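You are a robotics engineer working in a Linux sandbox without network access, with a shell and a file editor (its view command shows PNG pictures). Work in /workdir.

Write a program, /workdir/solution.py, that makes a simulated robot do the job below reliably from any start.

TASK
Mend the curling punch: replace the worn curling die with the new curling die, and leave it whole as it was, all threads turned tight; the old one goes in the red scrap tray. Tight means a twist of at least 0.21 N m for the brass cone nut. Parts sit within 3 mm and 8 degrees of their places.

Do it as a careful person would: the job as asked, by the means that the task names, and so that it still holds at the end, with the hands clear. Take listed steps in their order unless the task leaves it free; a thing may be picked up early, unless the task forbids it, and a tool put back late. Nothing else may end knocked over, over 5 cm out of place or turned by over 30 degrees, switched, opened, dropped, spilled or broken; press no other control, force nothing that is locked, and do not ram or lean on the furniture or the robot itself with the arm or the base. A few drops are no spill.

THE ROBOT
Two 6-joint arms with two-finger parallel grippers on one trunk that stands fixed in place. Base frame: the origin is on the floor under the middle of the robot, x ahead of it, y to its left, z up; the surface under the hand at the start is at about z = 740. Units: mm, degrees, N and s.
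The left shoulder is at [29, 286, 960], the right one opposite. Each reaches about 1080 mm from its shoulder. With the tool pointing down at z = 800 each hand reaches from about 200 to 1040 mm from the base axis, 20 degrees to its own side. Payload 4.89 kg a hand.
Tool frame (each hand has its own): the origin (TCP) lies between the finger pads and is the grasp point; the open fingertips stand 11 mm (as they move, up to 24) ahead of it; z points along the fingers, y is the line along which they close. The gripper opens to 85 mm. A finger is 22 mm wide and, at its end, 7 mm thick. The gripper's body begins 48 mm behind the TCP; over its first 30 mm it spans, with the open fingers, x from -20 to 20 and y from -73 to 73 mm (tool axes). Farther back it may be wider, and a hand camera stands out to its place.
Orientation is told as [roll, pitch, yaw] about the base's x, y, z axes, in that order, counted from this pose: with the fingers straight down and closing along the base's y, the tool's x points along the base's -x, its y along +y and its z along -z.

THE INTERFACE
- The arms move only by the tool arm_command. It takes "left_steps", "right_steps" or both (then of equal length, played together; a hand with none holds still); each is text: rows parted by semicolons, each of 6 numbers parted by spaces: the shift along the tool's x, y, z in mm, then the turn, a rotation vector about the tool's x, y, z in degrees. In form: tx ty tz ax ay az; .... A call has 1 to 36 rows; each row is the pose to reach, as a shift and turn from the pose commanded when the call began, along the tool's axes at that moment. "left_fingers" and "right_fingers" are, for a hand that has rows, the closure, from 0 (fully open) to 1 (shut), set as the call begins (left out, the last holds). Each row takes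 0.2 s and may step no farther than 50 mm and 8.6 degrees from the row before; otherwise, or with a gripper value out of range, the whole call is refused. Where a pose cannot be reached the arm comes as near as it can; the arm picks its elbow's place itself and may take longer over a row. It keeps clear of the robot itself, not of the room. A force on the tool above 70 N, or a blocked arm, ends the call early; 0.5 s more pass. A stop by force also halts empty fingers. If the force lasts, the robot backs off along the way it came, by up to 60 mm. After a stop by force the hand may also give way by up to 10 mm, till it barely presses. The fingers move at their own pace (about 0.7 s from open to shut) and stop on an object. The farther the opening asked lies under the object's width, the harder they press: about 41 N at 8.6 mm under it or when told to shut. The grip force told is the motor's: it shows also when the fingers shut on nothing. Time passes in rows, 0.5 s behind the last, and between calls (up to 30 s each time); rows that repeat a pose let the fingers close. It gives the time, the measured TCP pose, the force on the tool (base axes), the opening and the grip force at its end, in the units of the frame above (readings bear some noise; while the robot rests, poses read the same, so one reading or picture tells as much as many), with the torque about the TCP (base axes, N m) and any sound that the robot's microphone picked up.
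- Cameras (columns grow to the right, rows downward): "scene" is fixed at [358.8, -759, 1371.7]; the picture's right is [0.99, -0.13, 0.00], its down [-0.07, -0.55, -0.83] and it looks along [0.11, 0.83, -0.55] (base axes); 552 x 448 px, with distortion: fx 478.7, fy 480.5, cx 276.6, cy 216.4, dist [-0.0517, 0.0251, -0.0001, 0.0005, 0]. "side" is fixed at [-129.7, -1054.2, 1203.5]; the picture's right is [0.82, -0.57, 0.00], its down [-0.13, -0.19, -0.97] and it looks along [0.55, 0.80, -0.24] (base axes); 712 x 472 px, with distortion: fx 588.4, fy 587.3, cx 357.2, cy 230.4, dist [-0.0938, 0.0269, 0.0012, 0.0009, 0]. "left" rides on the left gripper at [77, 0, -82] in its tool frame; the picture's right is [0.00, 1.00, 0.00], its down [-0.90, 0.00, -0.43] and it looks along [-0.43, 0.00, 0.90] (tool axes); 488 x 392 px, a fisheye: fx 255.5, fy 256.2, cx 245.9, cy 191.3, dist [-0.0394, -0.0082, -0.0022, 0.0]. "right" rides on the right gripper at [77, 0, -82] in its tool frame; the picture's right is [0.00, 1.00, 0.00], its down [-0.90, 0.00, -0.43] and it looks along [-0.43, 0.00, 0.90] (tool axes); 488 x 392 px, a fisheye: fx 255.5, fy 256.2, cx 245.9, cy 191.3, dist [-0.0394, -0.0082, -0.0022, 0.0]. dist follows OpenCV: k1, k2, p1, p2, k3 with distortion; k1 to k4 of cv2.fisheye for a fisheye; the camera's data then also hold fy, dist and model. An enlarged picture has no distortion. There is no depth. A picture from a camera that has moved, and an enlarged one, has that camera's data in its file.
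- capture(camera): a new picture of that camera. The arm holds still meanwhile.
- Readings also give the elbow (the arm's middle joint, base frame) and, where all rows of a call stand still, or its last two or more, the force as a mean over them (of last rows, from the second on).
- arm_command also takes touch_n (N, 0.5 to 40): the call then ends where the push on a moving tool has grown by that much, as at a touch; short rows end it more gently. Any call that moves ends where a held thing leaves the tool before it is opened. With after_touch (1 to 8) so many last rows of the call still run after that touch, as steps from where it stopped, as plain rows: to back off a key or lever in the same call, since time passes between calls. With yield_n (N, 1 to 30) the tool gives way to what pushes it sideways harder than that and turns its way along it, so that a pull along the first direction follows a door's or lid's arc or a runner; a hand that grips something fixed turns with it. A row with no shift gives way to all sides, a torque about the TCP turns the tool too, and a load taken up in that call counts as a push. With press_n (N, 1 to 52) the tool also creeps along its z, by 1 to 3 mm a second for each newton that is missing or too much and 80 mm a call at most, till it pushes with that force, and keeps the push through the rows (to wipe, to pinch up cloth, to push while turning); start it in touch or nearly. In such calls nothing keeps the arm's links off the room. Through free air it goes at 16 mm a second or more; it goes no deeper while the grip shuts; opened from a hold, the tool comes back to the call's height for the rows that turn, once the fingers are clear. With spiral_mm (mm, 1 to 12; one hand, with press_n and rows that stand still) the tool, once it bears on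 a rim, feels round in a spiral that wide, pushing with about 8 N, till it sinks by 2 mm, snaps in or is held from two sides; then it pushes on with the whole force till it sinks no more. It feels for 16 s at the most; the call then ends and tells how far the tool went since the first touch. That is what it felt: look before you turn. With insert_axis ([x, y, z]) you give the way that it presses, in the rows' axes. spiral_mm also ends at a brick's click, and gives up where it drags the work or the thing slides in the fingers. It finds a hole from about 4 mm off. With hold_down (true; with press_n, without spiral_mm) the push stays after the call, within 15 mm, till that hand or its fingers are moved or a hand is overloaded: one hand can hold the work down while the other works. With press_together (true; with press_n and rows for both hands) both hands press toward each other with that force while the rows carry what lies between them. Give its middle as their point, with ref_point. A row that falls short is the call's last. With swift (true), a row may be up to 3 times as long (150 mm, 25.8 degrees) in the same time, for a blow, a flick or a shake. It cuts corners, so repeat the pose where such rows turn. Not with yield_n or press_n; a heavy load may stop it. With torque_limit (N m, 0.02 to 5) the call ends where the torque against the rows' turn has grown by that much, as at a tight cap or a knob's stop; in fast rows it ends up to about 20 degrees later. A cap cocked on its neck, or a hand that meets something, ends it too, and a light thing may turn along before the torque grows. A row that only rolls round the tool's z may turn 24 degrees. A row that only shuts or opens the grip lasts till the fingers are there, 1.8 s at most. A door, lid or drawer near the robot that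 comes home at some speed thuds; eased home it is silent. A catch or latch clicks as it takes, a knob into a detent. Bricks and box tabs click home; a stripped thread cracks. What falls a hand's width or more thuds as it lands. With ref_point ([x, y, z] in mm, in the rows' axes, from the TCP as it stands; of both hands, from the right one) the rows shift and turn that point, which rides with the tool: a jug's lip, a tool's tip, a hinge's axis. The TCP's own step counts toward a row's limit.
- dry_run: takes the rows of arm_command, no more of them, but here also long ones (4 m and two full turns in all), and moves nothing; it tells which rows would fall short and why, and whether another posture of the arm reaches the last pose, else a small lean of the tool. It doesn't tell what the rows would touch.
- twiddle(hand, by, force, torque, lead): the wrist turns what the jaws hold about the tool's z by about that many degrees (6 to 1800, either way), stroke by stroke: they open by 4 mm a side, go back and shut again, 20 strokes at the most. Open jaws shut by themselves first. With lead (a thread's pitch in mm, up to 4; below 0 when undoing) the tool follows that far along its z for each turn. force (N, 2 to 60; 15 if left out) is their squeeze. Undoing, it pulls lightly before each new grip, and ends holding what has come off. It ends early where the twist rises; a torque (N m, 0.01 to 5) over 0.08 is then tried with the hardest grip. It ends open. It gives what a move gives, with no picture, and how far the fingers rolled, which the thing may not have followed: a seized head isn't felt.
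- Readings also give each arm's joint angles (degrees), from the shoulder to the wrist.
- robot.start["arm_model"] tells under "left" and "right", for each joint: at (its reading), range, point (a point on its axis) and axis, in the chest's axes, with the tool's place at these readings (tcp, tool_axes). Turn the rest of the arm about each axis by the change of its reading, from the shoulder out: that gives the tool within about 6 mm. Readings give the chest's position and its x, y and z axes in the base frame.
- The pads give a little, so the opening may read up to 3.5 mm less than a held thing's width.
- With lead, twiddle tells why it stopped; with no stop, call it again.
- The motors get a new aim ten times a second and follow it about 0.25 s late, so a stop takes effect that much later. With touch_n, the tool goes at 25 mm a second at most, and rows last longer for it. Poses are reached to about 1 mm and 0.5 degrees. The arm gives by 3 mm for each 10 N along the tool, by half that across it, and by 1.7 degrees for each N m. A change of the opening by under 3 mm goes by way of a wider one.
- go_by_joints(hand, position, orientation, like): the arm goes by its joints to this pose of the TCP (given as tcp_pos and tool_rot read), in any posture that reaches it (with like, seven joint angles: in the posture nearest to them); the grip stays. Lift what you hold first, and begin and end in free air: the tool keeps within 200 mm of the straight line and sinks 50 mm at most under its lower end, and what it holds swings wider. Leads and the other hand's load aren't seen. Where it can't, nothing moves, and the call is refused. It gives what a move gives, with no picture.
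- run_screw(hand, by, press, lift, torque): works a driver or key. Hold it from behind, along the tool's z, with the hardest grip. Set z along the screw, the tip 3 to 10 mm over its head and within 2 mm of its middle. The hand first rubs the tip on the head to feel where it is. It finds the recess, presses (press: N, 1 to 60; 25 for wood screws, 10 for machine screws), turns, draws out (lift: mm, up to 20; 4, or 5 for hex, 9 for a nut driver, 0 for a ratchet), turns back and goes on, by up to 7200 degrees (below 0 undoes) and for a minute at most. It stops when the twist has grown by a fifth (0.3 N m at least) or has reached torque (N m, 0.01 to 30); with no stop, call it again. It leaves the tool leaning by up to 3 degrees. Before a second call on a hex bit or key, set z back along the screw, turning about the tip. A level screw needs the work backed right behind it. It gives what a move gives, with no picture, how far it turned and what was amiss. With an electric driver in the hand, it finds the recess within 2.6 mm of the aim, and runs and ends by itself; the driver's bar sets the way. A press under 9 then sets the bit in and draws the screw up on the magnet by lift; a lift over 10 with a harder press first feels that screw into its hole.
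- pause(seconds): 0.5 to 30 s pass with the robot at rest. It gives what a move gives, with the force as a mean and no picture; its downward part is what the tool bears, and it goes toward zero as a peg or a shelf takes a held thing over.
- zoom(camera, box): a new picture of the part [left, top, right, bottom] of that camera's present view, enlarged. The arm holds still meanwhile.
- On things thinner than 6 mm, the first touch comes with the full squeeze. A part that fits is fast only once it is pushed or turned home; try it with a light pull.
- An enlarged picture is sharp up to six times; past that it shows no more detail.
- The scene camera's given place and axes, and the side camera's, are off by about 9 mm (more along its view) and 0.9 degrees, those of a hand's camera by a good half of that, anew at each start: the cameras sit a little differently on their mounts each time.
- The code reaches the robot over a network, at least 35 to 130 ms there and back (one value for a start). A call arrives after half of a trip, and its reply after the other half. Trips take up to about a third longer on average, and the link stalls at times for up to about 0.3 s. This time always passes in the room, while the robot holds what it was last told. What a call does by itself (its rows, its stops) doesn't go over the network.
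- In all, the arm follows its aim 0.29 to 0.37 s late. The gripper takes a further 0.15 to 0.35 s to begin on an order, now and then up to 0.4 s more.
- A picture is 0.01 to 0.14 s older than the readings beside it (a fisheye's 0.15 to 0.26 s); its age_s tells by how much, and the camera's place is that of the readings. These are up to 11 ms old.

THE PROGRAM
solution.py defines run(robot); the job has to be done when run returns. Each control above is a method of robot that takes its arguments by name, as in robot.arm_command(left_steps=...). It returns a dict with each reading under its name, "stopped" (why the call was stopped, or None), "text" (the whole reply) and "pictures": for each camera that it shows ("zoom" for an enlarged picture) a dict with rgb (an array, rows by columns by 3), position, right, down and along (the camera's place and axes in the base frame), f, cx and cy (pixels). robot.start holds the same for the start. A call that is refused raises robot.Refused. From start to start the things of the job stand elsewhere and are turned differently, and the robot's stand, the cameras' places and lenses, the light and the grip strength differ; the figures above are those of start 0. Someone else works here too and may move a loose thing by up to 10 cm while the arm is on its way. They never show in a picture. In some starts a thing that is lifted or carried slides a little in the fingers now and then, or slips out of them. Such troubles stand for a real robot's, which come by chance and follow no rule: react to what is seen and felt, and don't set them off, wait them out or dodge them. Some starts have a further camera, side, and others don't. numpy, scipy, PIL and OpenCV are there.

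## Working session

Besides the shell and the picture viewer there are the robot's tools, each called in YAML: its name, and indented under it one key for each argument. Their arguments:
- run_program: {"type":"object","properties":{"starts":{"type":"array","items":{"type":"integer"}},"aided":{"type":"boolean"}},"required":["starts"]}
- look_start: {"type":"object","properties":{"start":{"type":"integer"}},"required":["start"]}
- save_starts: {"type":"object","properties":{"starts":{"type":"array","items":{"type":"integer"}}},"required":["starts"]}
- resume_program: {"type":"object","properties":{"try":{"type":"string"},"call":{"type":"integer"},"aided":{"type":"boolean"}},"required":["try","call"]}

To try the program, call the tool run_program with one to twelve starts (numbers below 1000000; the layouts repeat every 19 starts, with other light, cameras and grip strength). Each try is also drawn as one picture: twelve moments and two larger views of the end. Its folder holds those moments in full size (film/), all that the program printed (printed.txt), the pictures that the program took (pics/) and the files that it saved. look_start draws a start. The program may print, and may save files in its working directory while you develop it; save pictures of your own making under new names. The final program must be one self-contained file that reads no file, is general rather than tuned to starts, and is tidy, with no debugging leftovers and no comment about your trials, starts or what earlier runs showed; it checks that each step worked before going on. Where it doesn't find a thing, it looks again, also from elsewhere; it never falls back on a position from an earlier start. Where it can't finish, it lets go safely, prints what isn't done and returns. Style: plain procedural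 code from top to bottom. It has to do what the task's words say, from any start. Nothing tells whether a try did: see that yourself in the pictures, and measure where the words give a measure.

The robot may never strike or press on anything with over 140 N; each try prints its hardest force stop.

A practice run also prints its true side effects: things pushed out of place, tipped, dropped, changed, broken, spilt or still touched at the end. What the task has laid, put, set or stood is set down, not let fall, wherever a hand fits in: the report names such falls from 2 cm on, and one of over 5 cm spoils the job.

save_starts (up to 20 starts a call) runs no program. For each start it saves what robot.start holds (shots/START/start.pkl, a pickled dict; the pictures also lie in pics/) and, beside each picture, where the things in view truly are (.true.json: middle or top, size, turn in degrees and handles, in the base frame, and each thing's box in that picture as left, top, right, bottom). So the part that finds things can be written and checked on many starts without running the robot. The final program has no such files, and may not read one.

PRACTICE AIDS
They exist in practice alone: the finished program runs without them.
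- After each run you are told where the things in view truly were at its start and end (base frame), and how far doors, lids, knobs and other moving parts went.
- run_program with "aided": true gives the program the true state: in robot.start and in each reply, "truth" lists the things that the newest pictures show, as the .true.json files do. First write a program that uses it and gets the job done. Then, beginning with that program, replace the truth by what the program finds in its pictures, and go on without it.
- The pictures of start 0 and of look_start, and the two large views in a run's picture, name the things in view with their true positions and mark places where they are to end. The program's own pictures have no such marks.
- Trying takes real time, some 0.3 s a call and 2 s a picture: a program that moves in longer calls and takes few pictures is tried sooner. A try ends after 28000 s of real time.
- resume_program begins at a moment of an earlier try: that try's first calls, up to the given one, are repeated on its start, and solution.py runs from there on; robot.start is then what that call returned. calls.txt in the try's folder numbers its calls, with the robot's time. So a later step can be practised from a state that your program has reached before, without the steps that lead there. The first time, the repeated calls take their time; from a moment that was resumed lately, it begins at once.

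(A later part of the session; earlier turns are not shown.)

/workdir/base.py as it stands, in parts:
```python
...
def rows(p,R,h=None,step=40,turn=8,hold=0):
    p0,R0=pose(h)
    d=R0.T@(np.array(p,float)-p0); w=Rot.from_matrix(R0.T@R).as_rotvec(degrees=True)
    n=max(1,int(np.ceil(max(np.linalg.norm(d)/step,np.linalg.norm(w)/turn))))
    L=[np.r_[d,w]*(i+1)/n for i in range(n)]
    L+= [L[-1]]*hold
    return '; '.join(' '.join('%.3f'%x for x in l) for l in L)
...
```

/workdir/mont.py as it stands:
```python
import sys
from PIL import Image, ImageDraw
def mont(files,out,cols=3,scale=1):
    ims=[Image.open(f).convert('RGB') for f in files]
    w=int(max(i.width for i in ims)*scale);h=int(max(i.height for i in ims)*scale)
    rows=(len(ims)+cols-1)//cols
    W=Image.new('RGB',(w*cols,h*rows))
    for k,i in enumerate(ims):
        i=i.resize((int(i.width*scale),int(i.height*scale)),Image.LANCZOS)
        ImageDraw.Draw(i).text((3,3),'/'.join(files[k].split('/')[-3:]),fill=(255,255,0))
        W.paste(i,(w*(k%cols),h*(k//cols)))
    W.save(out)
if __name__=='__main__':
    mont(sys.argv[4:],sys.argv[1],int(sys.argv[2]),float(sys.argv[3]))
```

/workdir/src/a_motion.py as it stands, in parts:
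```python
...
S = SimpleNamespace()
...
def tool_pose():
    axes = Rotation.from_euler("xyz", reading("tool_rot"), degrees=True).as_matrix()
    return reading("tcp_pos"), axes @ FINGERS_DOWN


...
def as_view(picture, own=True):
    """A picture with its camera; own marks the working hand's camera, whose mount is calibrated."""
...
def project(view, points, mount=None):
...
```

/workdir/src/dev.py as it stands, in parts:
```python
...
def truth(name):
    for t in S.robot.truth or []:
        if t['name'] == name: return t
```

run_program:
  starts: [4,10,11,13]
  aided: true

```text
start 4: the program ran to its end; ended at 38 s after 29 calls; force stops 0; side effects: none; picture: runs/012_start4/film.png
truly, at the start (base frame, mm): new curling die middle [872.0, 95.0, 748.0], turned 146.0 degrees; nylon pilot cone middle [668.0, -18.0, 835.0], turned -135.0 degrees; brass cone nut middle [668.0, -18.0, 861.0], turned -135.0 degrees; worn curling die middle [668.0, -18.0, 810.0], turned -135.0 degrees; red scrap tray top [626.0, -151.0, 744.0], turned -153.0 degrees; red scrap tray middle [626.0, -151.0, 751.0], turned -153.0 degrees; five-cup stack middle [544.0, -446.0, 773.0], turned 175.0 degrees; five-cup stack middle [456.0, -492.0, 773.0], turned -115.0 degrees
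truly, at the end (base frame, mm): new curling die middle [872.0, 95.0, 748.0], turned 146.0 degrees; nylon pilot cone middle [668.0, -18.0, 835.0], turned -135.0 degrees; brass cone nut middle [668.0, -18.0, 861.0], turned -135.0 degrees; worn curling die middle [668.0, -18.0, 810.0], turned -135.0 degrees; red scrap tray top [626.0, -151.0, 744.0], turned -153.0 degrees; brass ejector middle [1007.0, 188.0, 774.0], turned -135.0 degrees; brass ejector middle [1048.0, 147.0, 774.0], turned -135.0 degrees; brass ejector middle [1089.0, 106.0, 774.0], turned -135.0 degrees; brass ejector middle [1130.0, 65.0, 774.0], turned -135.0 degrees; nylon cup mould middle [1077.0, 235.0, 764.0], turned -135.0 degrees; curling punch leaflet middle [890.0, -201.0, 873.0], turned -129.0 degrees; five-cup stack middle [456.0, -492.0, 773.0], turned -115.0 degrees; nylon cup mould middle [1146.0, 167.0, 764.0], turned -135.0 degrees; brass ejector middle [1171.0, 24.0, 774.0], turned -135.0 degrees; five-cup stack middle [537.0, -559.0, 773.0], turned -60.0 degrees; five-cup stack middle [544.0, -446.0, 773.0], turned 175.0 degrees
42.965758085250854 Mon Dec 21 19:04:48 2026

start 10: the program ran to its end; ended at 40 s after 29 calls; force stops 0; side effects: none; picture: runs/012_start10/film.png
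truly, at the start (base frame, mm): new curling die middle [352.0, 67.0, 748.0], turned 67.0 degrees; nylon pilot cone middle [385.0, -90.0, 835.0], turned -90.0 degrees; brass cone nut middle [385.0, -90.0, 861.0], turned -90.0 degrees; worn curling die middle [385.0, -90.0, 810.0], turned -90.0 degrees; red scrap tray top [374.0, -198.0, 744.0], turned -90.0 degrees; five-cup stack middle [600.0, -480.0, 773.0], turned -140.0 degrees; brass ejector middle [537.0, 295.0, 774.0], turned -90.0 degrees; curling punch leaflet middle [627.0, -50.0, 873.0], turned -91.0 degrees; brass ejector middle [595.0, 295.0, 774.0], turned -90.0 degrees; brass ejector middle [479.0, 295.0, 774.0], turned -90.0 degrees; brass ejector middle [653.0, 295.0, 774.0], turned -90.0 degrees; five-cup stack middle [705.0, -470.0, 773.0], turned -90.0 degrees; five-cup stack middle [570.0, -575.0, 773.0], turned -70.0 degrees; brass ejector middle [711.0, 295.0, 774.0], turned -90.0 degrees; five-cup stack middle [675.0, -565.0, 773.0], turned -15.0 degrees; nylon cup mould middle [495.0, 378.0, 764.0], turned -90.0 degrees
truly, at the end (base frame, mm): new curling die middle [352.0, 67.0, 748.0], turned 67.0 degrees; nylon pilot cone middle [385.0, -90.0, 835.0], turned -90.0 degrees; brass cone nut middle [385.0, -90.0, 861.0], turned -90.0 degrees; worn curling die middle [385.0, -90.0, 810.0], turned -90.0 degrees; red scrap tray top [374.0, -198.0, 744.0], turned -90.0 degrees; brass ejector middle [479.0, 295.0, 774.0], turned -90.0 degrees; curling punch leaflet middle [627.0, -50.0, 873.0], turned -91.0 degrees; brass ejector middle [537.0, 295.0, 774.0], turned -90.0 degrees; red scrap tray middle [374.0, -198.0, 751.0], turned -90.0 degrees; nylon cup mould middle [495.0, 475.0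, 764.0], turned -90.0 degrees; brass ejector middle [595.0, 295.0, 774.0], turned -90.0 degrees; nylon cup mould middle [592.0, 475.0, 764.0], turned -90.0 degrees; nylon cup mould middle [495.0, 378.0, 764.0], turned -90.0 degrees; brass ejector middle [653.0, 295.0, 774.0], turned -90.0 degrees; nylon cup mould middle [592.0, 378.0, 764.0], turned -90.0 degrees; nylon cup mould middle [689.0, 475.0, 764.0], turned -90.0 degrees
44.85838532447815 Mon Dec 21 19:04:50 2026

start 11: the program ran to its end; ended at 39 s after 29 calls; force stops 0; side effects: none; picture: runs/012_start11/film.png
truly, at the start (base frame, mm): new curling die middle [527.0, 197.0, 748.0], turned -134.0 degrees; nylon pilot cone middle [485.0, 110.0, 835.0], turned -90.0 degrees; brass cone nut middle [485.0, 110.0, 861.0], turned -90.0 degrees; worn curling die middle [485.0, 110.0, 810.0], turned -90.0 degrees; red scrap tray top [502.0, -11.0, 744.0], turned -73.0 degrees; brass ejector middle [637.0, 495.0, 774.0], turned -90.0 degrees; brass ejector middle [579.0, 495.0, 774.0], turned -90.0 degrees; brass ejector middle [695.0, 495.0, 774.0], turned -90.0 degrees; brass ejector middle [753.0, 495.0, 774.0], turned -90.0 degrees; brass ejector middle [811.0, 495.0, 774.0], turned -90.0 degrees; red scrap tray middle [502.0, -11.0, 751.0], turned -73.0 degrees; curling punch leaflet middle [707.0, 170.0, 873.0], turned -91.0 degrees; nylon cup mould middle [595.0, 578.0, 764.0], turned -90.0 degrees; nylon cup mould middle [692.0, 578.0, 764.0], turned -90.0 degrees; five-cup stack middle [700.0, -280.0, 773.0], turned -140.0 degrees; blue clamp bell middle [795.0, 574.0, 765.0], turned -90.0 degrees
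truly, at the end (base frame, mm): new curling die middle [527.0, 197.0, 748.0], turned -134.0 degrees; nylon pilot cone middle [485.0, 110.0, 835.0], turned -90.0 degrees; brass cone nut middle [485.0, 110.0, 861.0], turned -90.0 degrees; worn curling die middle [485.0, 110.0, 810.0], turned -90.0 degrees; red scrap tray top [502.0, -11.0, 744.0], turned -73.0 degrees; curling punch leaflet middle [707.0, 170.0, 873.0], turned -91.0 degrees; red scrap tray middle [502.0, -11.0, 751.0], turned -73.0 degrees; brass ejector middle [579.0, 495.0, 774.0], turned -90.0 degrees; brass ejector middle [637.0, 495.0, 774.0], turned -90.0 degrees; brass ejector middle [695.0, 495.0, 774.0], turned -90.0 degrees; brass ejector middle [753.0, 495.0, 774.0], turned -90.0 degrees; five-cup stack middle [670.0, -375.0, 773.0], turned -70.0 degrees; nylon cup mould middle [595.0, 578.0, 764.0], turned -90.0 degrees; brass ejector middle [811.0, 495.0, 774.0], turned -90.0 degrees
42.77293014526367 Mon Dec 21 19:04:48 2026

start 13: the program ran to its end; ended at 37 s after 29 calls; force stops 0; side effects: none; picture: runs/012_start13/film.png
truly, at the start (base frame, mm): new curling die middle [261.0, 23.0, 748.0], turned -36.0 degrees; nylon pilot cone middle [385.0, 10.0, 835.0], turned -90.0 degrees; brass cone nut middle [385.0, 10.0, 861.0], turned -90.0 degrees; worn curling die middle [385.0, 10.0, 810.0], turned -90.0 degrees; red scrap tray top [317.0, -104.0, 744.0], turned -71.0 degrees; curling punch leaflet middle [586.0, 120.0, 873.0], turned -84.0 degrees; five-cup stack middle [600.0, -380.0, 773.0], turned -140.0 degrees; five-cup stack middle [705.0, -370.0, 773.0], turned -90.0 degrees; five-cup stack middle [675.0, -465.0, 773.0], turned -15.0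 degrees; five-cup stack middle [570.0, -475.0, 773.0], turned -70.0 degrees; brass ejector middle [595.0, 395.0, 774.0], turned -90.0 degrees; brass ejector middle [537.0, 395.0, 774.0], turned -90.0 degrees; brass ejector middle [653.0, 395.0, 774.0], turned -90.0 degrees; brass ejector middle [479.0, 395.0, 774.0], turned -90.0 degrees; brass ejector middle [711.0, 395.0, 774.0], turned -90.0 degrees; nylon cup mould middle [592.0, 478.0, 764.0], turned -90.0 degrees
truly, at the end (base frame, mm): new curling die middle [261.0, 23.0, 748.0], turned -36.0 degrees; nylon pilot cone middle [385.0, 10.0, 835.0], turned -90.0 degrees; brass cone nut middle [385.0, 10.0, 861.0], turned -90.0 degrees; worn curling die middle [385.0, 10.0, 810.0], turned -90.0 degrees; red scrap tray top [317.0, -104.0, 744.0], turned -71.0 degrees; red scrap tray middle [317.0, -104.0, 751.0], turned -71.0 degrees; curling punch leaflet middle [586.0, 120.0, 873.0], turned -84.0 degrees; five-cup stack middle [570.0, -475.0, 773.0], turned -70.0 degrees; five-cup stack middle [600.0, -380.0, 773.0], turned -140.0 degrees; five-cup stack middle [675.0, -465.0, 773.0], turned -15.0 degrees
45.37150979042053 Mon Dec 21 19:04:50 2026
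```

```bash
cd /workdir; python3 mont.py pics/m.png 5 0.75 $(for s in 4 10 11 13; do ls runs/012_start$s/pics/*.png | grep -v 000_ | sed -n '1p;2p;4p;8p;10p'; done); grep move runs/012_start4/log.txt | cut -c1-90
```

```text
#1 move t=3.2 p=[449.3, -520.1, 1128.8] r=[0.0, 0.0, 0.0] F=[0.5, -1.3, 1.0] T=[0.01, 0.03
#2 move t=5.5 p=[667.5, -17.8, 1128.6] r=[0.1, 0.0, -0.1] F=[-1.0, -0.2, -0.1] T=[0.0, -0.
#6 move t=8.6 p=[668.4, -17.6, 1000.9] r=[0.0, 0.1, -24.9] F=[0.3, -0.4, 0.4] T=[-0.02, 0.
#9 move t=11.4 p=[662.4, -34.5, 916.7] r=[19.8, -0.1, -25.2] F=[-0.3, 0.9, 0.0] T=[0.01, 0
#12 move t=14.7 p=[676.0, -1.7, 916.2] r=[-19.9, 0.1, -25.2] F=[-0.1, 0.2, 0.2] T=[-0.02, 
#15 move t=19.7 p=[667.4, -17.6, 914.9] r=[0.0, 0.0, 64.8] F=[-0.4, -0.3, 0.0] T=[0.0, -0.
#18 move t=25.5 p=[666.6, -17.6, 915.3] r=[-0.2, 0.0, -93.2] F=[-0.4, -0.1, 0.7] T=[-0.01,
#19 move t=27.0 p=[667.7, -18.4, 914.4] r=[-0.2, 0.0, -115.1] F=[-0.1, -0.6, -0.2] T=[-0.0
#22 move t=31.4 p=[667.9, -17.5, 906.4] r=[-0.1, 0.0, -25.2] F=[-0.2, 0.4, -0.3] T=[0.01, 
#25 move t=34.2 p=[668.5, -18.8, 970.6] r=[-0.2, -0.2, 0.1] F=[-0.1, 0.3, 0.0] T=[0.0, -0.
#26 move t=36.9 p=[870.7, 96.0, 970.5] r=[-0.2, -0.1, 0.0] F=[-0.7, -0.5, 1.0] T=[-0.04, 0
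```

View /workdir/pics/m.png

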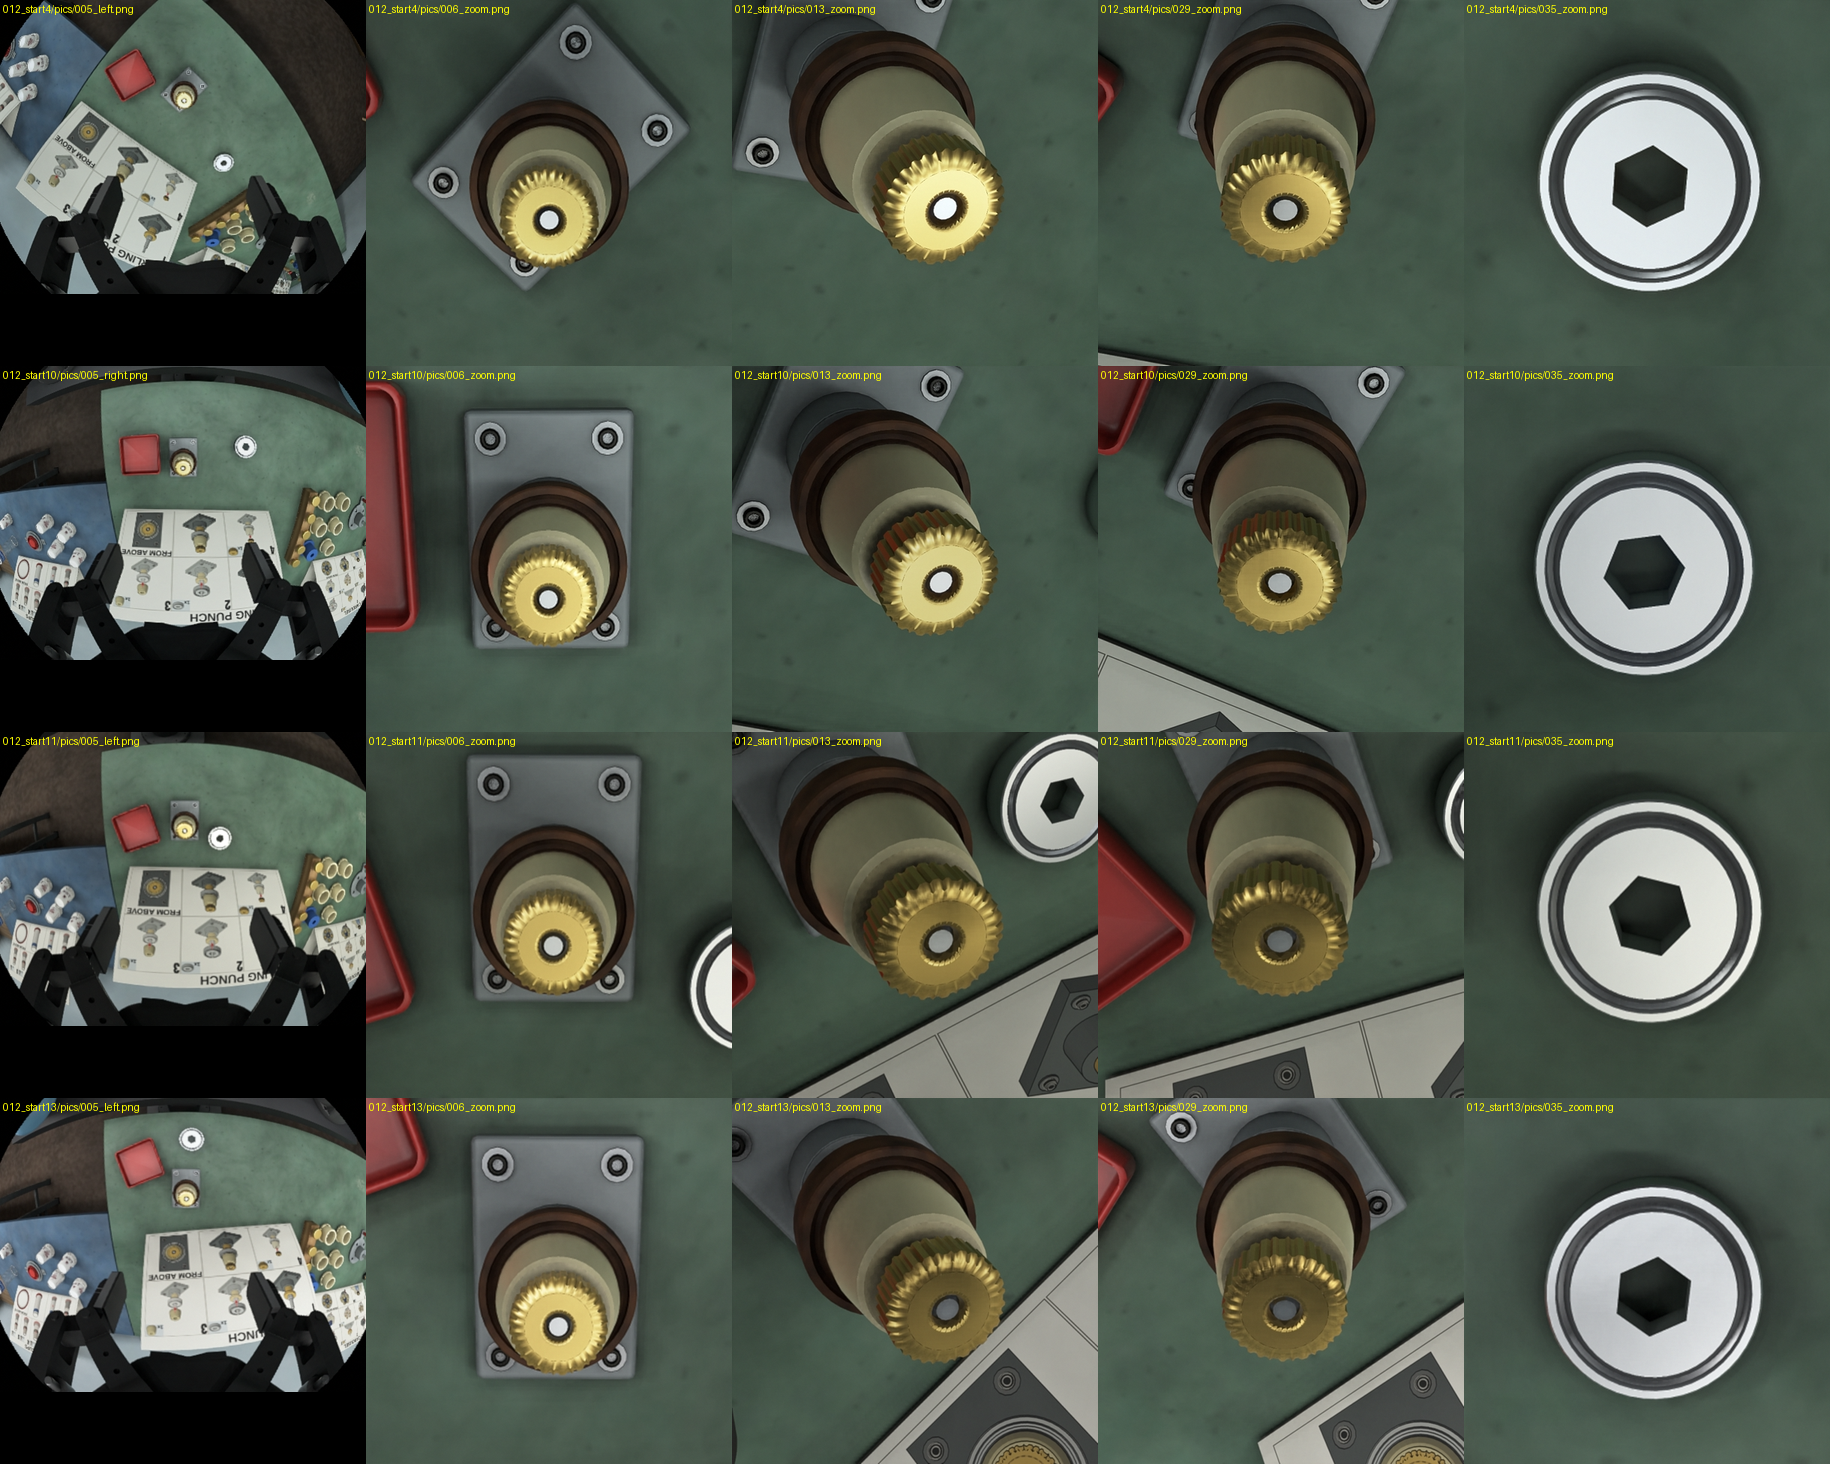

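```bash
cd /workdir; cat > ana.py <<'E'
import pickle,glob,sys,os
import numpy as np
for f in sorted(glob.glob('/workdir/src/[a-e]_*.py')): exec(compile(open(f).read(),f,'exec'))
np.set_printoptions(precision=2,suppress=True,linewidth=180)
S.mount=np.zeros(6); S.table=740.
def log(*a): pass
def load(f):
    d=pickle.load(open(f,'rb'))
    if isinstance(d,tuple):
        v=as_view(d[0]); v.tool=d[2]; v.truth={t['name']:t for t in d[3] or []}
    else:
        v=as_view(d['pic']); S.reply=d['reply']; S.hand=d['hand']; v.tool=tool_pose(); v.truth={t['name']:t for t in d['truth'] or []}; v.who=d['who']; v.mount=d['mount']; v.reply=d['reply']
    v.file=f
    return v
def save(ims,out,cols=4):
    ims=[np.clip(i,0,255).astype(np.uint8) for i in ims]; ims=[np.dstack([i]*3) if i.ndim==2 else i for i in ims]
    h=max(i.shape[0] for i in ims); w=max(i.shape[1] for i in ims); rows=(len(ims)+cols-1)//cols
    W=np.zeros((h*rows,w*cols,3),np.uint8)
    for k,i in enumerate(ims): W[h*(k//cols):h*(k//cols)+i.shape[0],w*(k%cols):w*(k%cols)+i.shape[1]]=i
    cv2.imwrite(out,W[...,::-1])
E
cat > t1.py <<'E'
from ana import *
def sample(img,uv):
    uv=np.asarray(uv,np.float32); sh=uv.shape[:-1]
    o=cv2.remap(img,uv.reshape(-1,sh[-1],2),None,cv2.INTER_LINEAR); return o.reshape(*sh,*img.shape[2:])
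def rect(v,c,half,res):
    a=np.arange(-half,half+res/2,res); X,Y=np.meshgrid(a,a,indexing='ij')
    P=np.stack([X,Y,0*X],-1)+c
    return sample(v.rgb.astype(np.float32),project(v,P)),P
def stud(v,c):
    im,P=rect(v,c,25,0.1)
    sat=(im[...,0]-im[...,2])/(im[...,0]+im[...,2]+20)
    a=np.arange(-110,111)*0.1; r=np.hypot(*np.meshgrid(a,a))
    k=((r>6)&(r<10))/((r>6)&(r<10)).sum()-(r<2.8)/(r<2.8).sum()
    s=cv2.filter2D(sat,-1,k.astype(np.float32)); i=np.unravel_index(s.argmax(),s.shape)
    m=(sat<0.1)&(np.linalg.norm(P-P[i],axis=-1)<3.8)&(im.sum(-1)>0.6*im[i].sum())
    return P[m].mean(0),np.sqrt(m.sum()/np.pi)*0.1
def calib(V,c):
    S.mount=np.zeros(6)
    for it in range(3):
        st=[stud(v,c) for v in V]
        U=[project(v,s[0]) for v,s in zip(V,st)]
        def res(x): return np.r_[np.concatenate([(project(v,x[6:],x[:6])-u)/v.focal*np.linalg.norm(c-v.position)/0.1 for v,u in zip(V,U)]),x[:3]/4,x[3:6]/0.5,(x[8]-868)/5]
        r=least_squares(res,np.r_[S.mount,c]); S.mount=r.x[:6]; c=r.x[6:]
    print('mount',S.mount,'stud',c,'res',np.abs(r.fun[:-7]).max()*0.1,'r',np.array([s[1] for s in st]))
    return c
if __name__=='__main__':
  for s in (4,10,11,13):
    V=[load(f) for f in sorted(glob.glob(f'runs/012_start{s}/v*.pkl'))]
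    c=np.array(V[1].truth['brass cone nut']['centre'])+[0,0,7]; print(c)
    calib(V[1:8],c)
  V=[load(f) for f in sorted(glob.glob('runs/003_start7/z_*.pkl'))[:8]]
  calib(V,np.array([385,10,868.]))
E
python3 t1.py
```

```text
[668. -18. 868.]
mount [-0.39  1.66 -0.94  0.33  0.1  -0.04] stud [667.26 -17.79 868.33] res 0.1740302936566378 r [2.92 2.95 2.93 2.91 2.91 2.91 2.92]
[385. -90. 868.]
mount [  1.03  -0.54 -10.57   0.17   0.23   0.05] stud [385.24 -89.28 869.  ] res 0.13820808695268605 r [2.99 2.99 3.   2.99 2.99 2.99 2.98]
[485. 110. 868.]/workdir/t1.py:16: RuntimeWarning: Mean of empty slice.
  return P[m].mean(0),np.sqrt(m.sum()/np.pi)*0.1
numpy/_core/_methods.py:136: RuntimeWarning: invalid value encountered in divide
  ret = um.true_divide(
Traceback (most recent call last):
  File "/workdir/t1.py", line 30, in <module>
    calib(V[1:8],c)
    ~~~~~^^^^^^^^^^
  File "/workdir/t1.py", line 23, in calib
    r=least_squares(res,np.r_[S.mount,c]); S.mount=r.x[:6]; c=r.x[6:]
ValueError: Residuals are not finite in the initial point.
```

```bash
cd /workdir; sed -i 's/m=(sat<0.1)&/m=(sat<sat[i]+0.1)\&/' t1.py; python3 t1.py; cat > t2.py <<'E'
from t1 import *
V=[load(f) for f in sorted(glob.glob('runs/003_start7/z_*.pkl'))[:8]]
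c=calib(V,np.array([385,10,868.]))
ims=[]
def add(f,c,half,radii=()):
    v=load(f) if isinstance(f,str) else f
    res=half/225
    im,P=rect(v,np.array(c,float),half,res); im=(255*(im/255)**0.7).astype(np.uint8).copy()
    for t in range(-int(half)//5*5,int(half),5):
        p=int(225+t/res); cv2.line(im,(p,222),(p,228),(0,255,255) if t%10 else (255,0,255)); cv2.line(im,(222,p),(228,p),(0,255,255) if t%10 else (255,0,255))
    ims.append(im)
R='runs/007_start7/'
add(V[0],[385,10,870],20);add(glob.glob(R+'cone_*')[0],[385,10,852],25);add(glob.glob(R+'worn_*')[0],[385,10,818],32)
sp=sorted(glob.glob(R+'spindle_*'))
add(sp[1],[385,10,802],25);add(sp[1],[385,10,816],25);add(glob.glob(R+'new_*')[0],[331,179,756],32)
add(glob.glob(R+'nut_*')[0],[401,111,758],20);add(glob.glob(R+'conetable_*')[0],[300,60,774],25)
save(ims,'pics/m.png',4)
E
python3 t2.py
```

```text
[668. -18. 868.]
mount [-0.39  1.66 -0.94  0.33  0.1  -0.04] stud [667.26 -17.79 868.33] res 0.1740302936566378 r [2.92 2.95 2.93 2.91 2.91 2.91 2.92]
[385. -90. 868.]
mount [  1.03  -0.54 -10.6    0.16   0.23   0.05] stud [385.24 -89.27 869.01] res 0.1385537047458825 r [2.99 2.99 3.   2.99 2.99 2.98 2.98]
[485. 110. 868.]
mount [-6.59  1.62  4.67  0.02 -0.18  0.1 ] stud [383.62   9.99 874.46] res 0.47053660091967403 r [3.42 3.79 2.7  2.7  3.78 3.76 3.79 3.79]/workdir/t1.py:16: RuntimeWarning: Mean of empty slice.
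  return P[m].mean(0),np.sqrt(m.sum()/np.pi)*0.1
numpy/_core/_methods.py:136: RuntimeWarning: invalid value encountered in divide
  ret = um.true_divide(
Traceback (most recent call last):
  File "/workdir/t1.py", line 30, in <module>
    calib(V[1:8],c)
    ~~~~~^^^^^^^^^^
  File "/workdir/t1.py", line 23, in calib
    r=least_squares(res,np.r_[S.mount,c]); S.mount=r.x[:6]; c=r.x[6:]
ValueError: Residuals are not finite in the initial point.
```

View /workdir/pics/m.png

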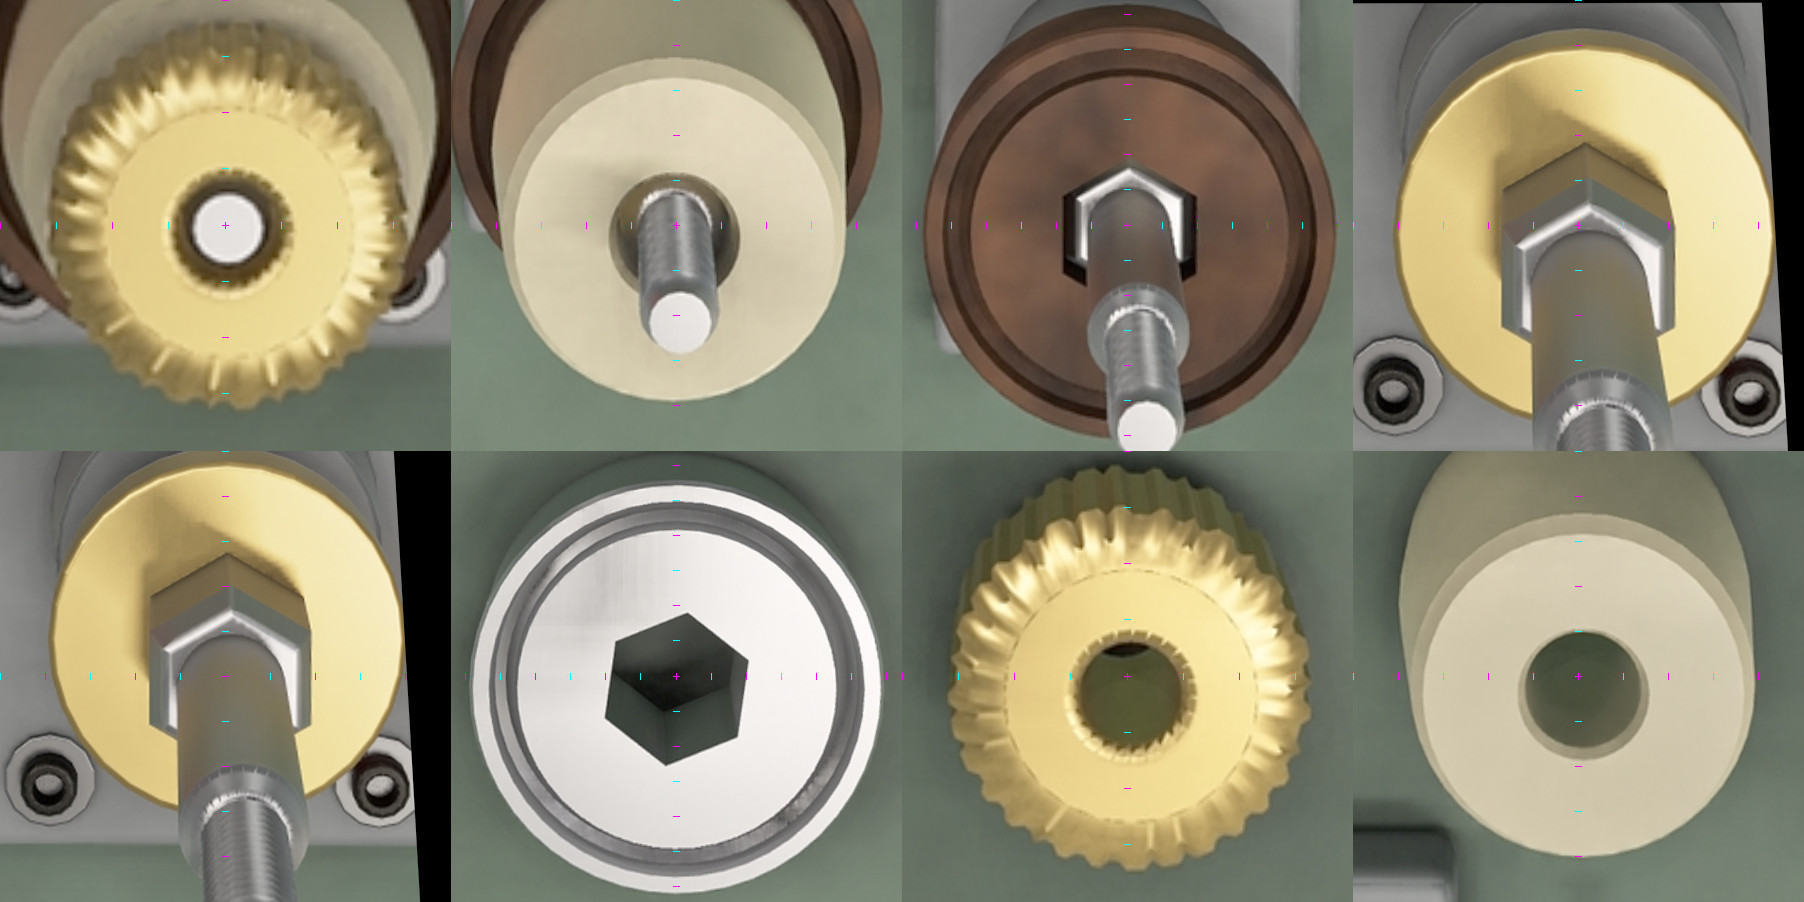

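```bash
cd /workdir; cat > t3.py <<'E'
from ana import *
import json
def starts():
    for d in sorted(glob.glob('shots/*'),key=lambda s:int(s.split('/')[1])):
        st=pickle.load(open(d+'/start.pkl','rb')); T={}
        for f in glob.glob(d+'/pics/*.true.json'):
            for t in json.load(open(f))['things']: T[t['name']]=t
        yield int(d.split('/')[1]),st,T
if __name__=='__main__':
  ims=[]
  for s,st,T in starts():
    c=np.array(T['nylon pilot cone']['centre']); row=''
    for cam in ('scene','left','right'):
        v=as_view(st['pictures'][cam],False); u=project(v,c-[0,0,20])
        k=v.focal[0]/np.linalg.norm(c-v.position)*80
        M=np.array([[k/50,0,u[0]-k],[0,k/50,u[1]-k]])
        ims.append(cv2.warpAffine(v.rgb,M,(100,100),flags=cv2.INTER_CUBIC|cv2.WARP_INVERSE_MAP))
        hsv=cv2.cvtColor(v.rgb,cv2.COLOR_RGB2HSV); g=(hsv[...,0]>35)&(hsv[...,0]<85)&(hsv[...,1]>40)&(hsv[...,2]>40)
        m=np.median(v.rgb[g],0); row+=' %s %.2f %.2f %3d'%(cam,m[0]/m[1],m[2]/m[1],m[1])
    print(s,row)
  save([cv2.resize(i,None,fx=1.4,fy=1.4) for i in ims],'pics/m.png',12)
E
python3 t3.py
```

```text
0  scene 0.86 0.78 102 left 0.83 0.81 106 right 0.80 0.83 122
1  scene 0.84 0.77  86 left 0.79 0.81 135 right 0.84 0.80 135
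2  scene 0.77 0.84  69 left 0.81 0.84 108 right 0.81 0.83 115
3  scene 0.77 0.84  75 left 0.78 0.86 100 right 0.81 0.84 106
4  scene 0.80 0.82 103 left 0.79 0.84 129 right 0.84 0.81 106
5  scene 0.82 0.84  79 left 0.81 0.84 102 right 0.82 0.86 121
6  scene 0.78 0.86  79 left 0.81 0.86 112 right 0.78 0.86 110
7  scene 0.85 0.82  95 left 0.84 0.83 109 right 0.84 0.82 101
8  scene 0.79 0.83  78 left 0.82 0.83  98 right 0.81 0.87 127
9  scene 0.81 0.85  93 left 0.79 0.86  97 right 0.83 0.83 116
10  scene 0.77 0.87 128 left 0.81 0.87 120 right 0.79 0.86 120
11  scene 0.83 0.82  72 left 0.81 0.83 114 right 0.75 0.93 123
12  scene 0.80 0.88  89 left 0.82 0.87 111 right 0.81 0.87 100
13  scene 0.82 0.86  99 left 0.82 0.87 120 right 0.81 0.86 117
14  scene 0.80 0.88 104 left 0.78 0.88 111 right 0.82 0.90 114
15  scene 0.82 0.82  87 left 0.82 0.83  92 right 0.85 0.81 105
16  scene 0.83 0.82  92 left 0.81 0.87 143 right 0.86 0.81 132
17  scene 0.82 0.87 120 left 0.82 0.84 110 right 0.78 0.87 139
18  scene 0.81 0.83 100 left 0.80 0.85 106 right 0.81 0.82 135
```

View /workdir/pics/m.png

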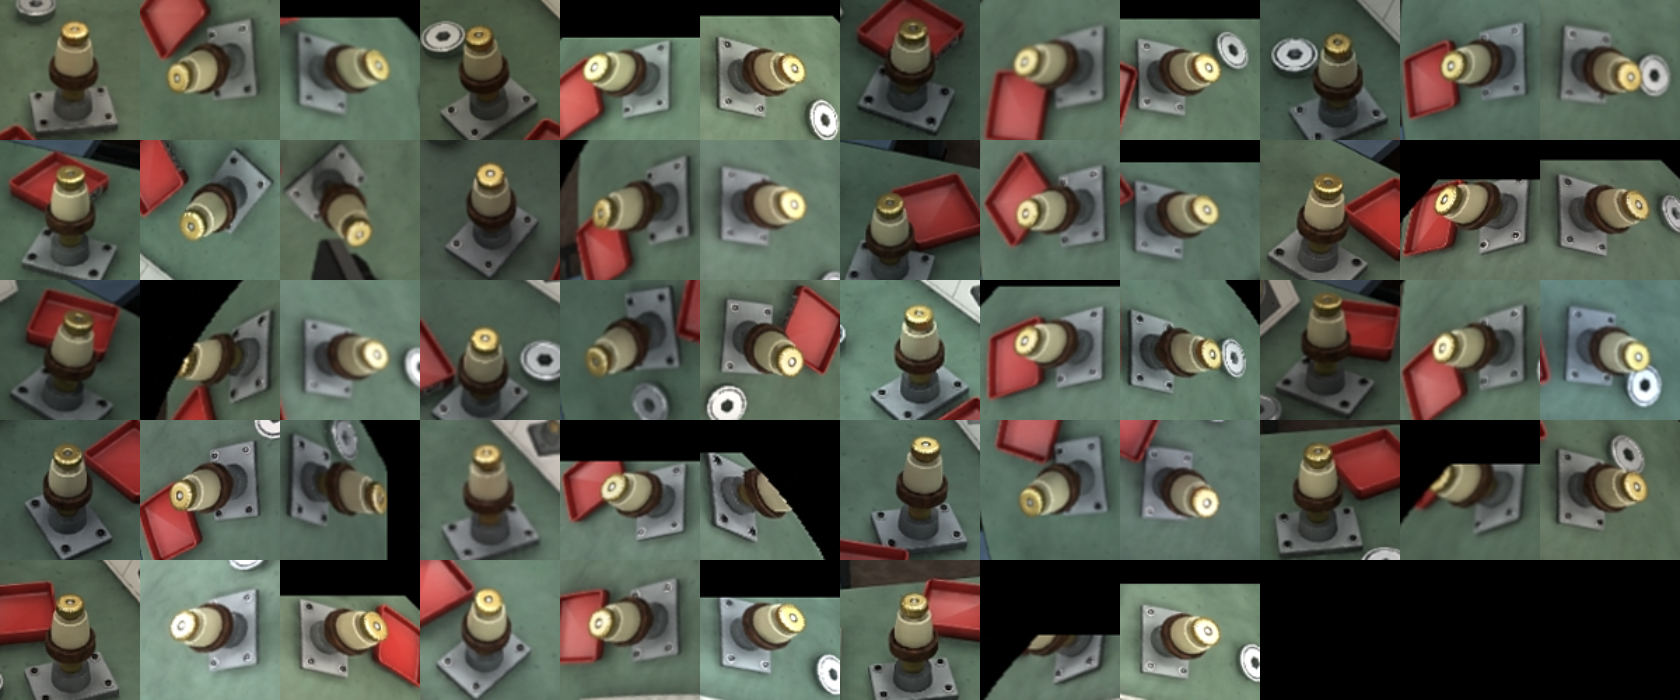

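```bash
cd /workdir; cat > src/b_vision.py <<'E'


# ---------------------------------------------------------------- colours and edges

def sample(image, pixels):
    """Image values at these pixels; zero outside the picture."""
    pixels = np.asarray(pixels, np.float32)
    values = cv2.remap(image, pixels.reshape(-1, pixels.shape[-2], 2), None, cv2.INTER_LINEAR)
    return values.reshape(pixels.shape[:-1] + image.shape[2:])


def grid(centre, half, pitch):
    steps = np.arange(-half, half + pitch / 2, pitch)
    x, y = np.meshgrid(steps, steps, indexing="ij")
    return np.stack([x, y, np.zeros_like(x)], -1) + centre


def band(values, low, high, soft):
    return np.clip(np.minimum(values - low, high - values) / soft + 0.5, 0, 1)


def colours(view):
    """How much each pixel looks like each material, with the bench's green as the reference."""
    if not hasattr(view, "colours"):
        logs = np.log(cv2.GaussianBlur(view.rgb.astype(np.float32), (0, 0), 0.7) + 4)
        red, blue, light = logs[..., 0] - logs[..., 1], logs[..., 2] - logs[..., 1], logs[..., 1]
        bench = (red < -0.1) & (red > -0.4) & (blue < -0.02) & (blue > -0.35) & (light > 3.7)
        if bench.mean() > 0.02:
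            red, blue = red - np.median(red[bench]) - 0.2, blue - np.median(blue[bench]) - 0.165
        light = light - (np.median(light[bench]) if bench.mean() > 0.02 else 4.6)
        view.colours = {
            "green": band(red, -0.42, -0.1, 0.04) * band(blue, -0.38, -0.04, 0.04) * band(light, -1.1, 0.6, 0.2),
            "steel": band(red, -0.1, 0.1, 0.05) * band(blue, -0.09, 0.16, 0.05) * band(light, -0.5, 9, 0.3),
            "cream": band(red, -0.07, 0.2, 0.05) * band(blue, -0.42, -0.1, 0.06) * band(light, -0.35, 9, 0.3),
            "brass": band(red, -0.02, 0.4, 0.05) * band(blue, -3, -0.3, 0.12) * band(light, -0.5, 9, 0.3),
            "brown": band(red, 0.17, 0.85, 0.12) * band(blue, -0.55, -0.03, 0.1) * band(light, -3, -0.15, 0.3),
            "red": band(red, 0.7, 9, 0.2) * band(blue, -0.3, 0.3, 0.1) * band(light + red, -0.7, 9, 0.3)}
    return view.colours


def slopes(view, blur):
    """The colour gradients along the picture's columns and rows."""
    image = cv2.GaussianBlur(np.sqrt(view.rgb.astype(np.float32) + 4), (0, 0), blur)
    return [cv2.Sobel(image, cv2.CV_32F, *way, scale=blur / 8) for way in ((1, 0), (0, 1))]


def pixels_per_mm(view, point):
    return view.focal[0] / np.linalg.norm(point - view.position)


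def circle(radius, height, count=40):
    """Edges are rows of a point and the way the edge runs there."""
    angles = np.linspace(0, 2 * np.pi, count, endpoint=False)
    cos, sin, one = np.cos(angles), np.sin(angles), np.ones(count)
    return np.stack([np.c_[radius * cos, radius * sin, height * one], np.c_[-sin, cos, 0 * one]], 1)


def polygon(sides, across, height, angle, cover=0.75, count=7):
    """The middles of a regular polygon's sides; angle points at a corner."""
    outward = np.radians(angle + (np.arange(sides) + 0.5) * 360 / sides)
    along = np.linspace(-1, 1, count) * cover * across / 2 * np.tan(np.pi / sides)
    return np.array([[[across / 2 * np.cos(a) - t * np.sin(a), across / 2 * np.sin(a) + t * np.cos(a), height],
                      [-np.sin(a), np.cos(a), 0]] for a in outward for t in along])


def placed(edges, centre, axes=np.eye(3)):
    return edges @ axes.T + [centre, np.zeros(3)]


def normals(view, edges):
    way = project(view, edges[:, 0] + edges[:, 1]) - project(view, edges[:, 0] - edges[:, 1])
    return way[:, ::-1] * [1, -1] / np.linalg.norm(way, axis=1, keepdims=True)


def edge_field(view, blur):
    """Each pixel's edge direction as a doubled angle, of length near 1 on a clear edge."""
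    fields = view.__dict__.setdefault("fields", {})
    blur = max(round(blur, 1), 0.7)
    if blur not in fields:
        across, down = slopes(view, blur)
        xx, yy, xy = (across ** 2).sum(-1), (down ** 2).sum(-1), (across * down).sum(-1)
        fields[blur] = np.dstack([xx - yy, 2 * xy]) / (xx + yy + 0.04)[..., None]
    return fields[blur]


def agreement(view, edges, shifts, blur_mm=0.25):
    """How well the picture's edges run along these edges (up to 1), for each shift of them."""
    field = edge_field(view, blur_mm * pixels_per_mm(view, edges[:, 0].mean(0)))
    normal = normals(view, edges)
    wanted = np.c_[normal[:, 0] ** 2 - normal[:, 1] ** 2, 2 * normal[:, 0] * normal[:, 1]]
    seen = sample(field, project(view, edges[:, 0] + np.reshape(shifts, (-1, 1, 3))))
    return (seen * wanted).sum(-1).mean(-1)


def best_shift(view, edges, reach):
    shift = np.zeros(3)
    for half, pitch, blur in ((reach, 0.8, 0.5), (1.0, 0.25, 0.25)):
        shifts = grid(shift, half, pitch).reshape(-1, 3)
        scores = agreement(view, edges, shifts, blur)
        shift = shifts[scores.argmax()]
    return shift, scores.max()


def nearest_edges(view, edges, reach):
    """Where the picture's edges lie beside these: pixels, their normals, and weights per pixel."""
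    scale = pixels_per_mm(view, edges[:, 0].mean(0))
    normal, steps = normals(view, edges), np.linspace(-reach, reach, 41) * scale
    pixels = project(view, edges[:, 0])[:, None] + steps[:, None] * normal[:, None]
    across, down = (sample(s, pixels) for s in slopes(view, max(0.8, 0.12 * scale)))
    strength = np.linalg.norm(across * normal[:, None, :1] + down * normal[:, None, 1:], axis=-1)
    peak = (strength == ndimage.maximum_filter1d(strength, 3, axis=1))
    peak[:, [0, -1]] = False
    strength = strength * peak * np.exp(-0.7 * (steps / steps[-1]) ** 2)
    best = strength.max(1)
    return pixels[np.arange(len(edges)), strength.argmax(1)], normal, best / (best + 0.15) / scale


def fit_edges(view, shape, values, spread, reaches=(0.9, 0.5)):
    """Adjust values, each expected within its spread, till shape(values) lies on the picture's edges."""
    first = values = np.array(values, float)
    for reach in reaches:
        pixels, normal, weight = nearest_edges(view, shape(values), reach)

        def misfit(trial):
            off = ((project(view, shape(trial)[:, 0]) - pixels) * normal).sum(1) * weight / 0.15
            return np.r_[off / np.sqrt(np.sqrt(1 + off ** 2)), (trial - first) / spread]

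        values = first + least_squares(lambda change: misfit(first + change), values - first, max_nfev=15).x
    return values
E
cat > t4.py <<'E'
from ana import *
def find_stud(view,guess,reach):
    pts=grid(guess,reach+11,0.25)
    uv=project(view,pts)
    logs=np.log(sample(view.rgb.astype(np.float32),uv)+4)
    yellow=np.clip((logs[...,1]-logs[...,2]-0.12)/0.15,0,1)*band(logs[...,0]-logs[...,1],-0.05,0.45,0.1)
    r=np.linalg.norm(grid(np.zeros(3),10,0.25),axis=-1)
    mean=lambda m:cv2.filter2D(yellow,-1,(m/m.sum()).astype(np.float32))
    sc=mean((r>4)&(r<10))-mean(r<2.6)
    i=np.unravel_index(sc.argmax(),sc.shape)
    c=pts[i]
    sh,a=best_shift(view,placed(circle(3,0),c),0.8)
    c=c+sh
    x=fit_edges(view,lambda x:placed(circle(x[2],0),c+[x[0],x[1],0]),[0,0,3],np.array([1,1,.3]))
    return c+[x[0],x[1],0],x[2],sc[i],a
def calib(V,c,fixz=False):
    S.mount=np.zeros(6)
    for it in range(2):
        st=[find_stud(v,c,15) for v in V]
        U=[project(v,s[0]) for v,s in zip(V,st)]
        def res(x): return np.r_[np.concatenate([(project(v,x[6:],x[:6])-u)/pixels_per_mm(v,c)/0.1 for v,u in zip(V,U)]),x[:3]/4,x[3:6]/0.5,(x[8]-868)/(0.01 if fixz else 5)]
        r=least_squares(res,np.r_[S.mount,c]); S.mount=r.x[:6]; c=r.x[6:]
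    print('mount',S.mount,'stud',c,'res %.2f'%(np.abs(r.fun[:-7]).max()*0.1),'r',np.array([s[1] for s in st]),np.array([s[2] for s in st]).min(),np.array([s[3] for s in st]).min())
    return c
if __name__=='__main__':
  for s in (4,10,11,13):
    V=[load(f) for f in sorted(glob.glob(f'runs/012_start{s}/v*.pkl'))]
    c=np.array(V[1].truth['brass cone nut']['centre'])+[0,0,7]; print(c)
    calib(V[1:8],c)
  V=[load(f) for f in sorted(glob.glob('runs/003_start7/z_*.pkl'))[:8]]
  calib(V,np.array([385,10,868.]),True)
E
time python3 t4.py
```

```text
[668. -18. 868.]
mount [-0.38  1.7  -0.89  0.34  0.09 -0.05] stud [667.25 -17.8  868.34] res 0.18 r [2.99 2.97 2.95 2.91 2.95 2.92 2.94] 0.9998028 0.9895053515142628
[385. -90. 868.]
mount [  1.04  -0.52 -10.56   0.17   0.23   0.05] stud [385.24 -89.28 869.02] res 0.15 r [3.01 3.02 3.01 3.02 3.02 2.97 3.01] 1.0 0.9754044001620026
[485. 110. 868.]
mount [-0.01  2.16  2.2   0.   -0.19 -0.09] stud [485.18 108.95 868.57] res 0.22 r [3.04 3.01 3.01 2.97 3.05 3.04 2.99] 0.9900285 0.9695713773432575
[385.  10. 868.]
mount [-1.12  1.87 -7.61  0.2  -0.21  0.02] stud [386.26   9.26 868.51] res 0.20 r [3.03 2.99 2.98 2.98 3.01 3.02 2.95] 0.9806949 0.9404583336096637
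mount [-6.6  -2.72  6.82 -0.39 -0.21  0.11] stud [383.81  10.17 868.  ] res 0.26 r [3.03 3.   3.   3.01 3.03 3.02 3.02 3.  ] 0.9996032 0.9740123774371717
real	0m8.850s
user	0m8.660s
sys	0m0.320s
```

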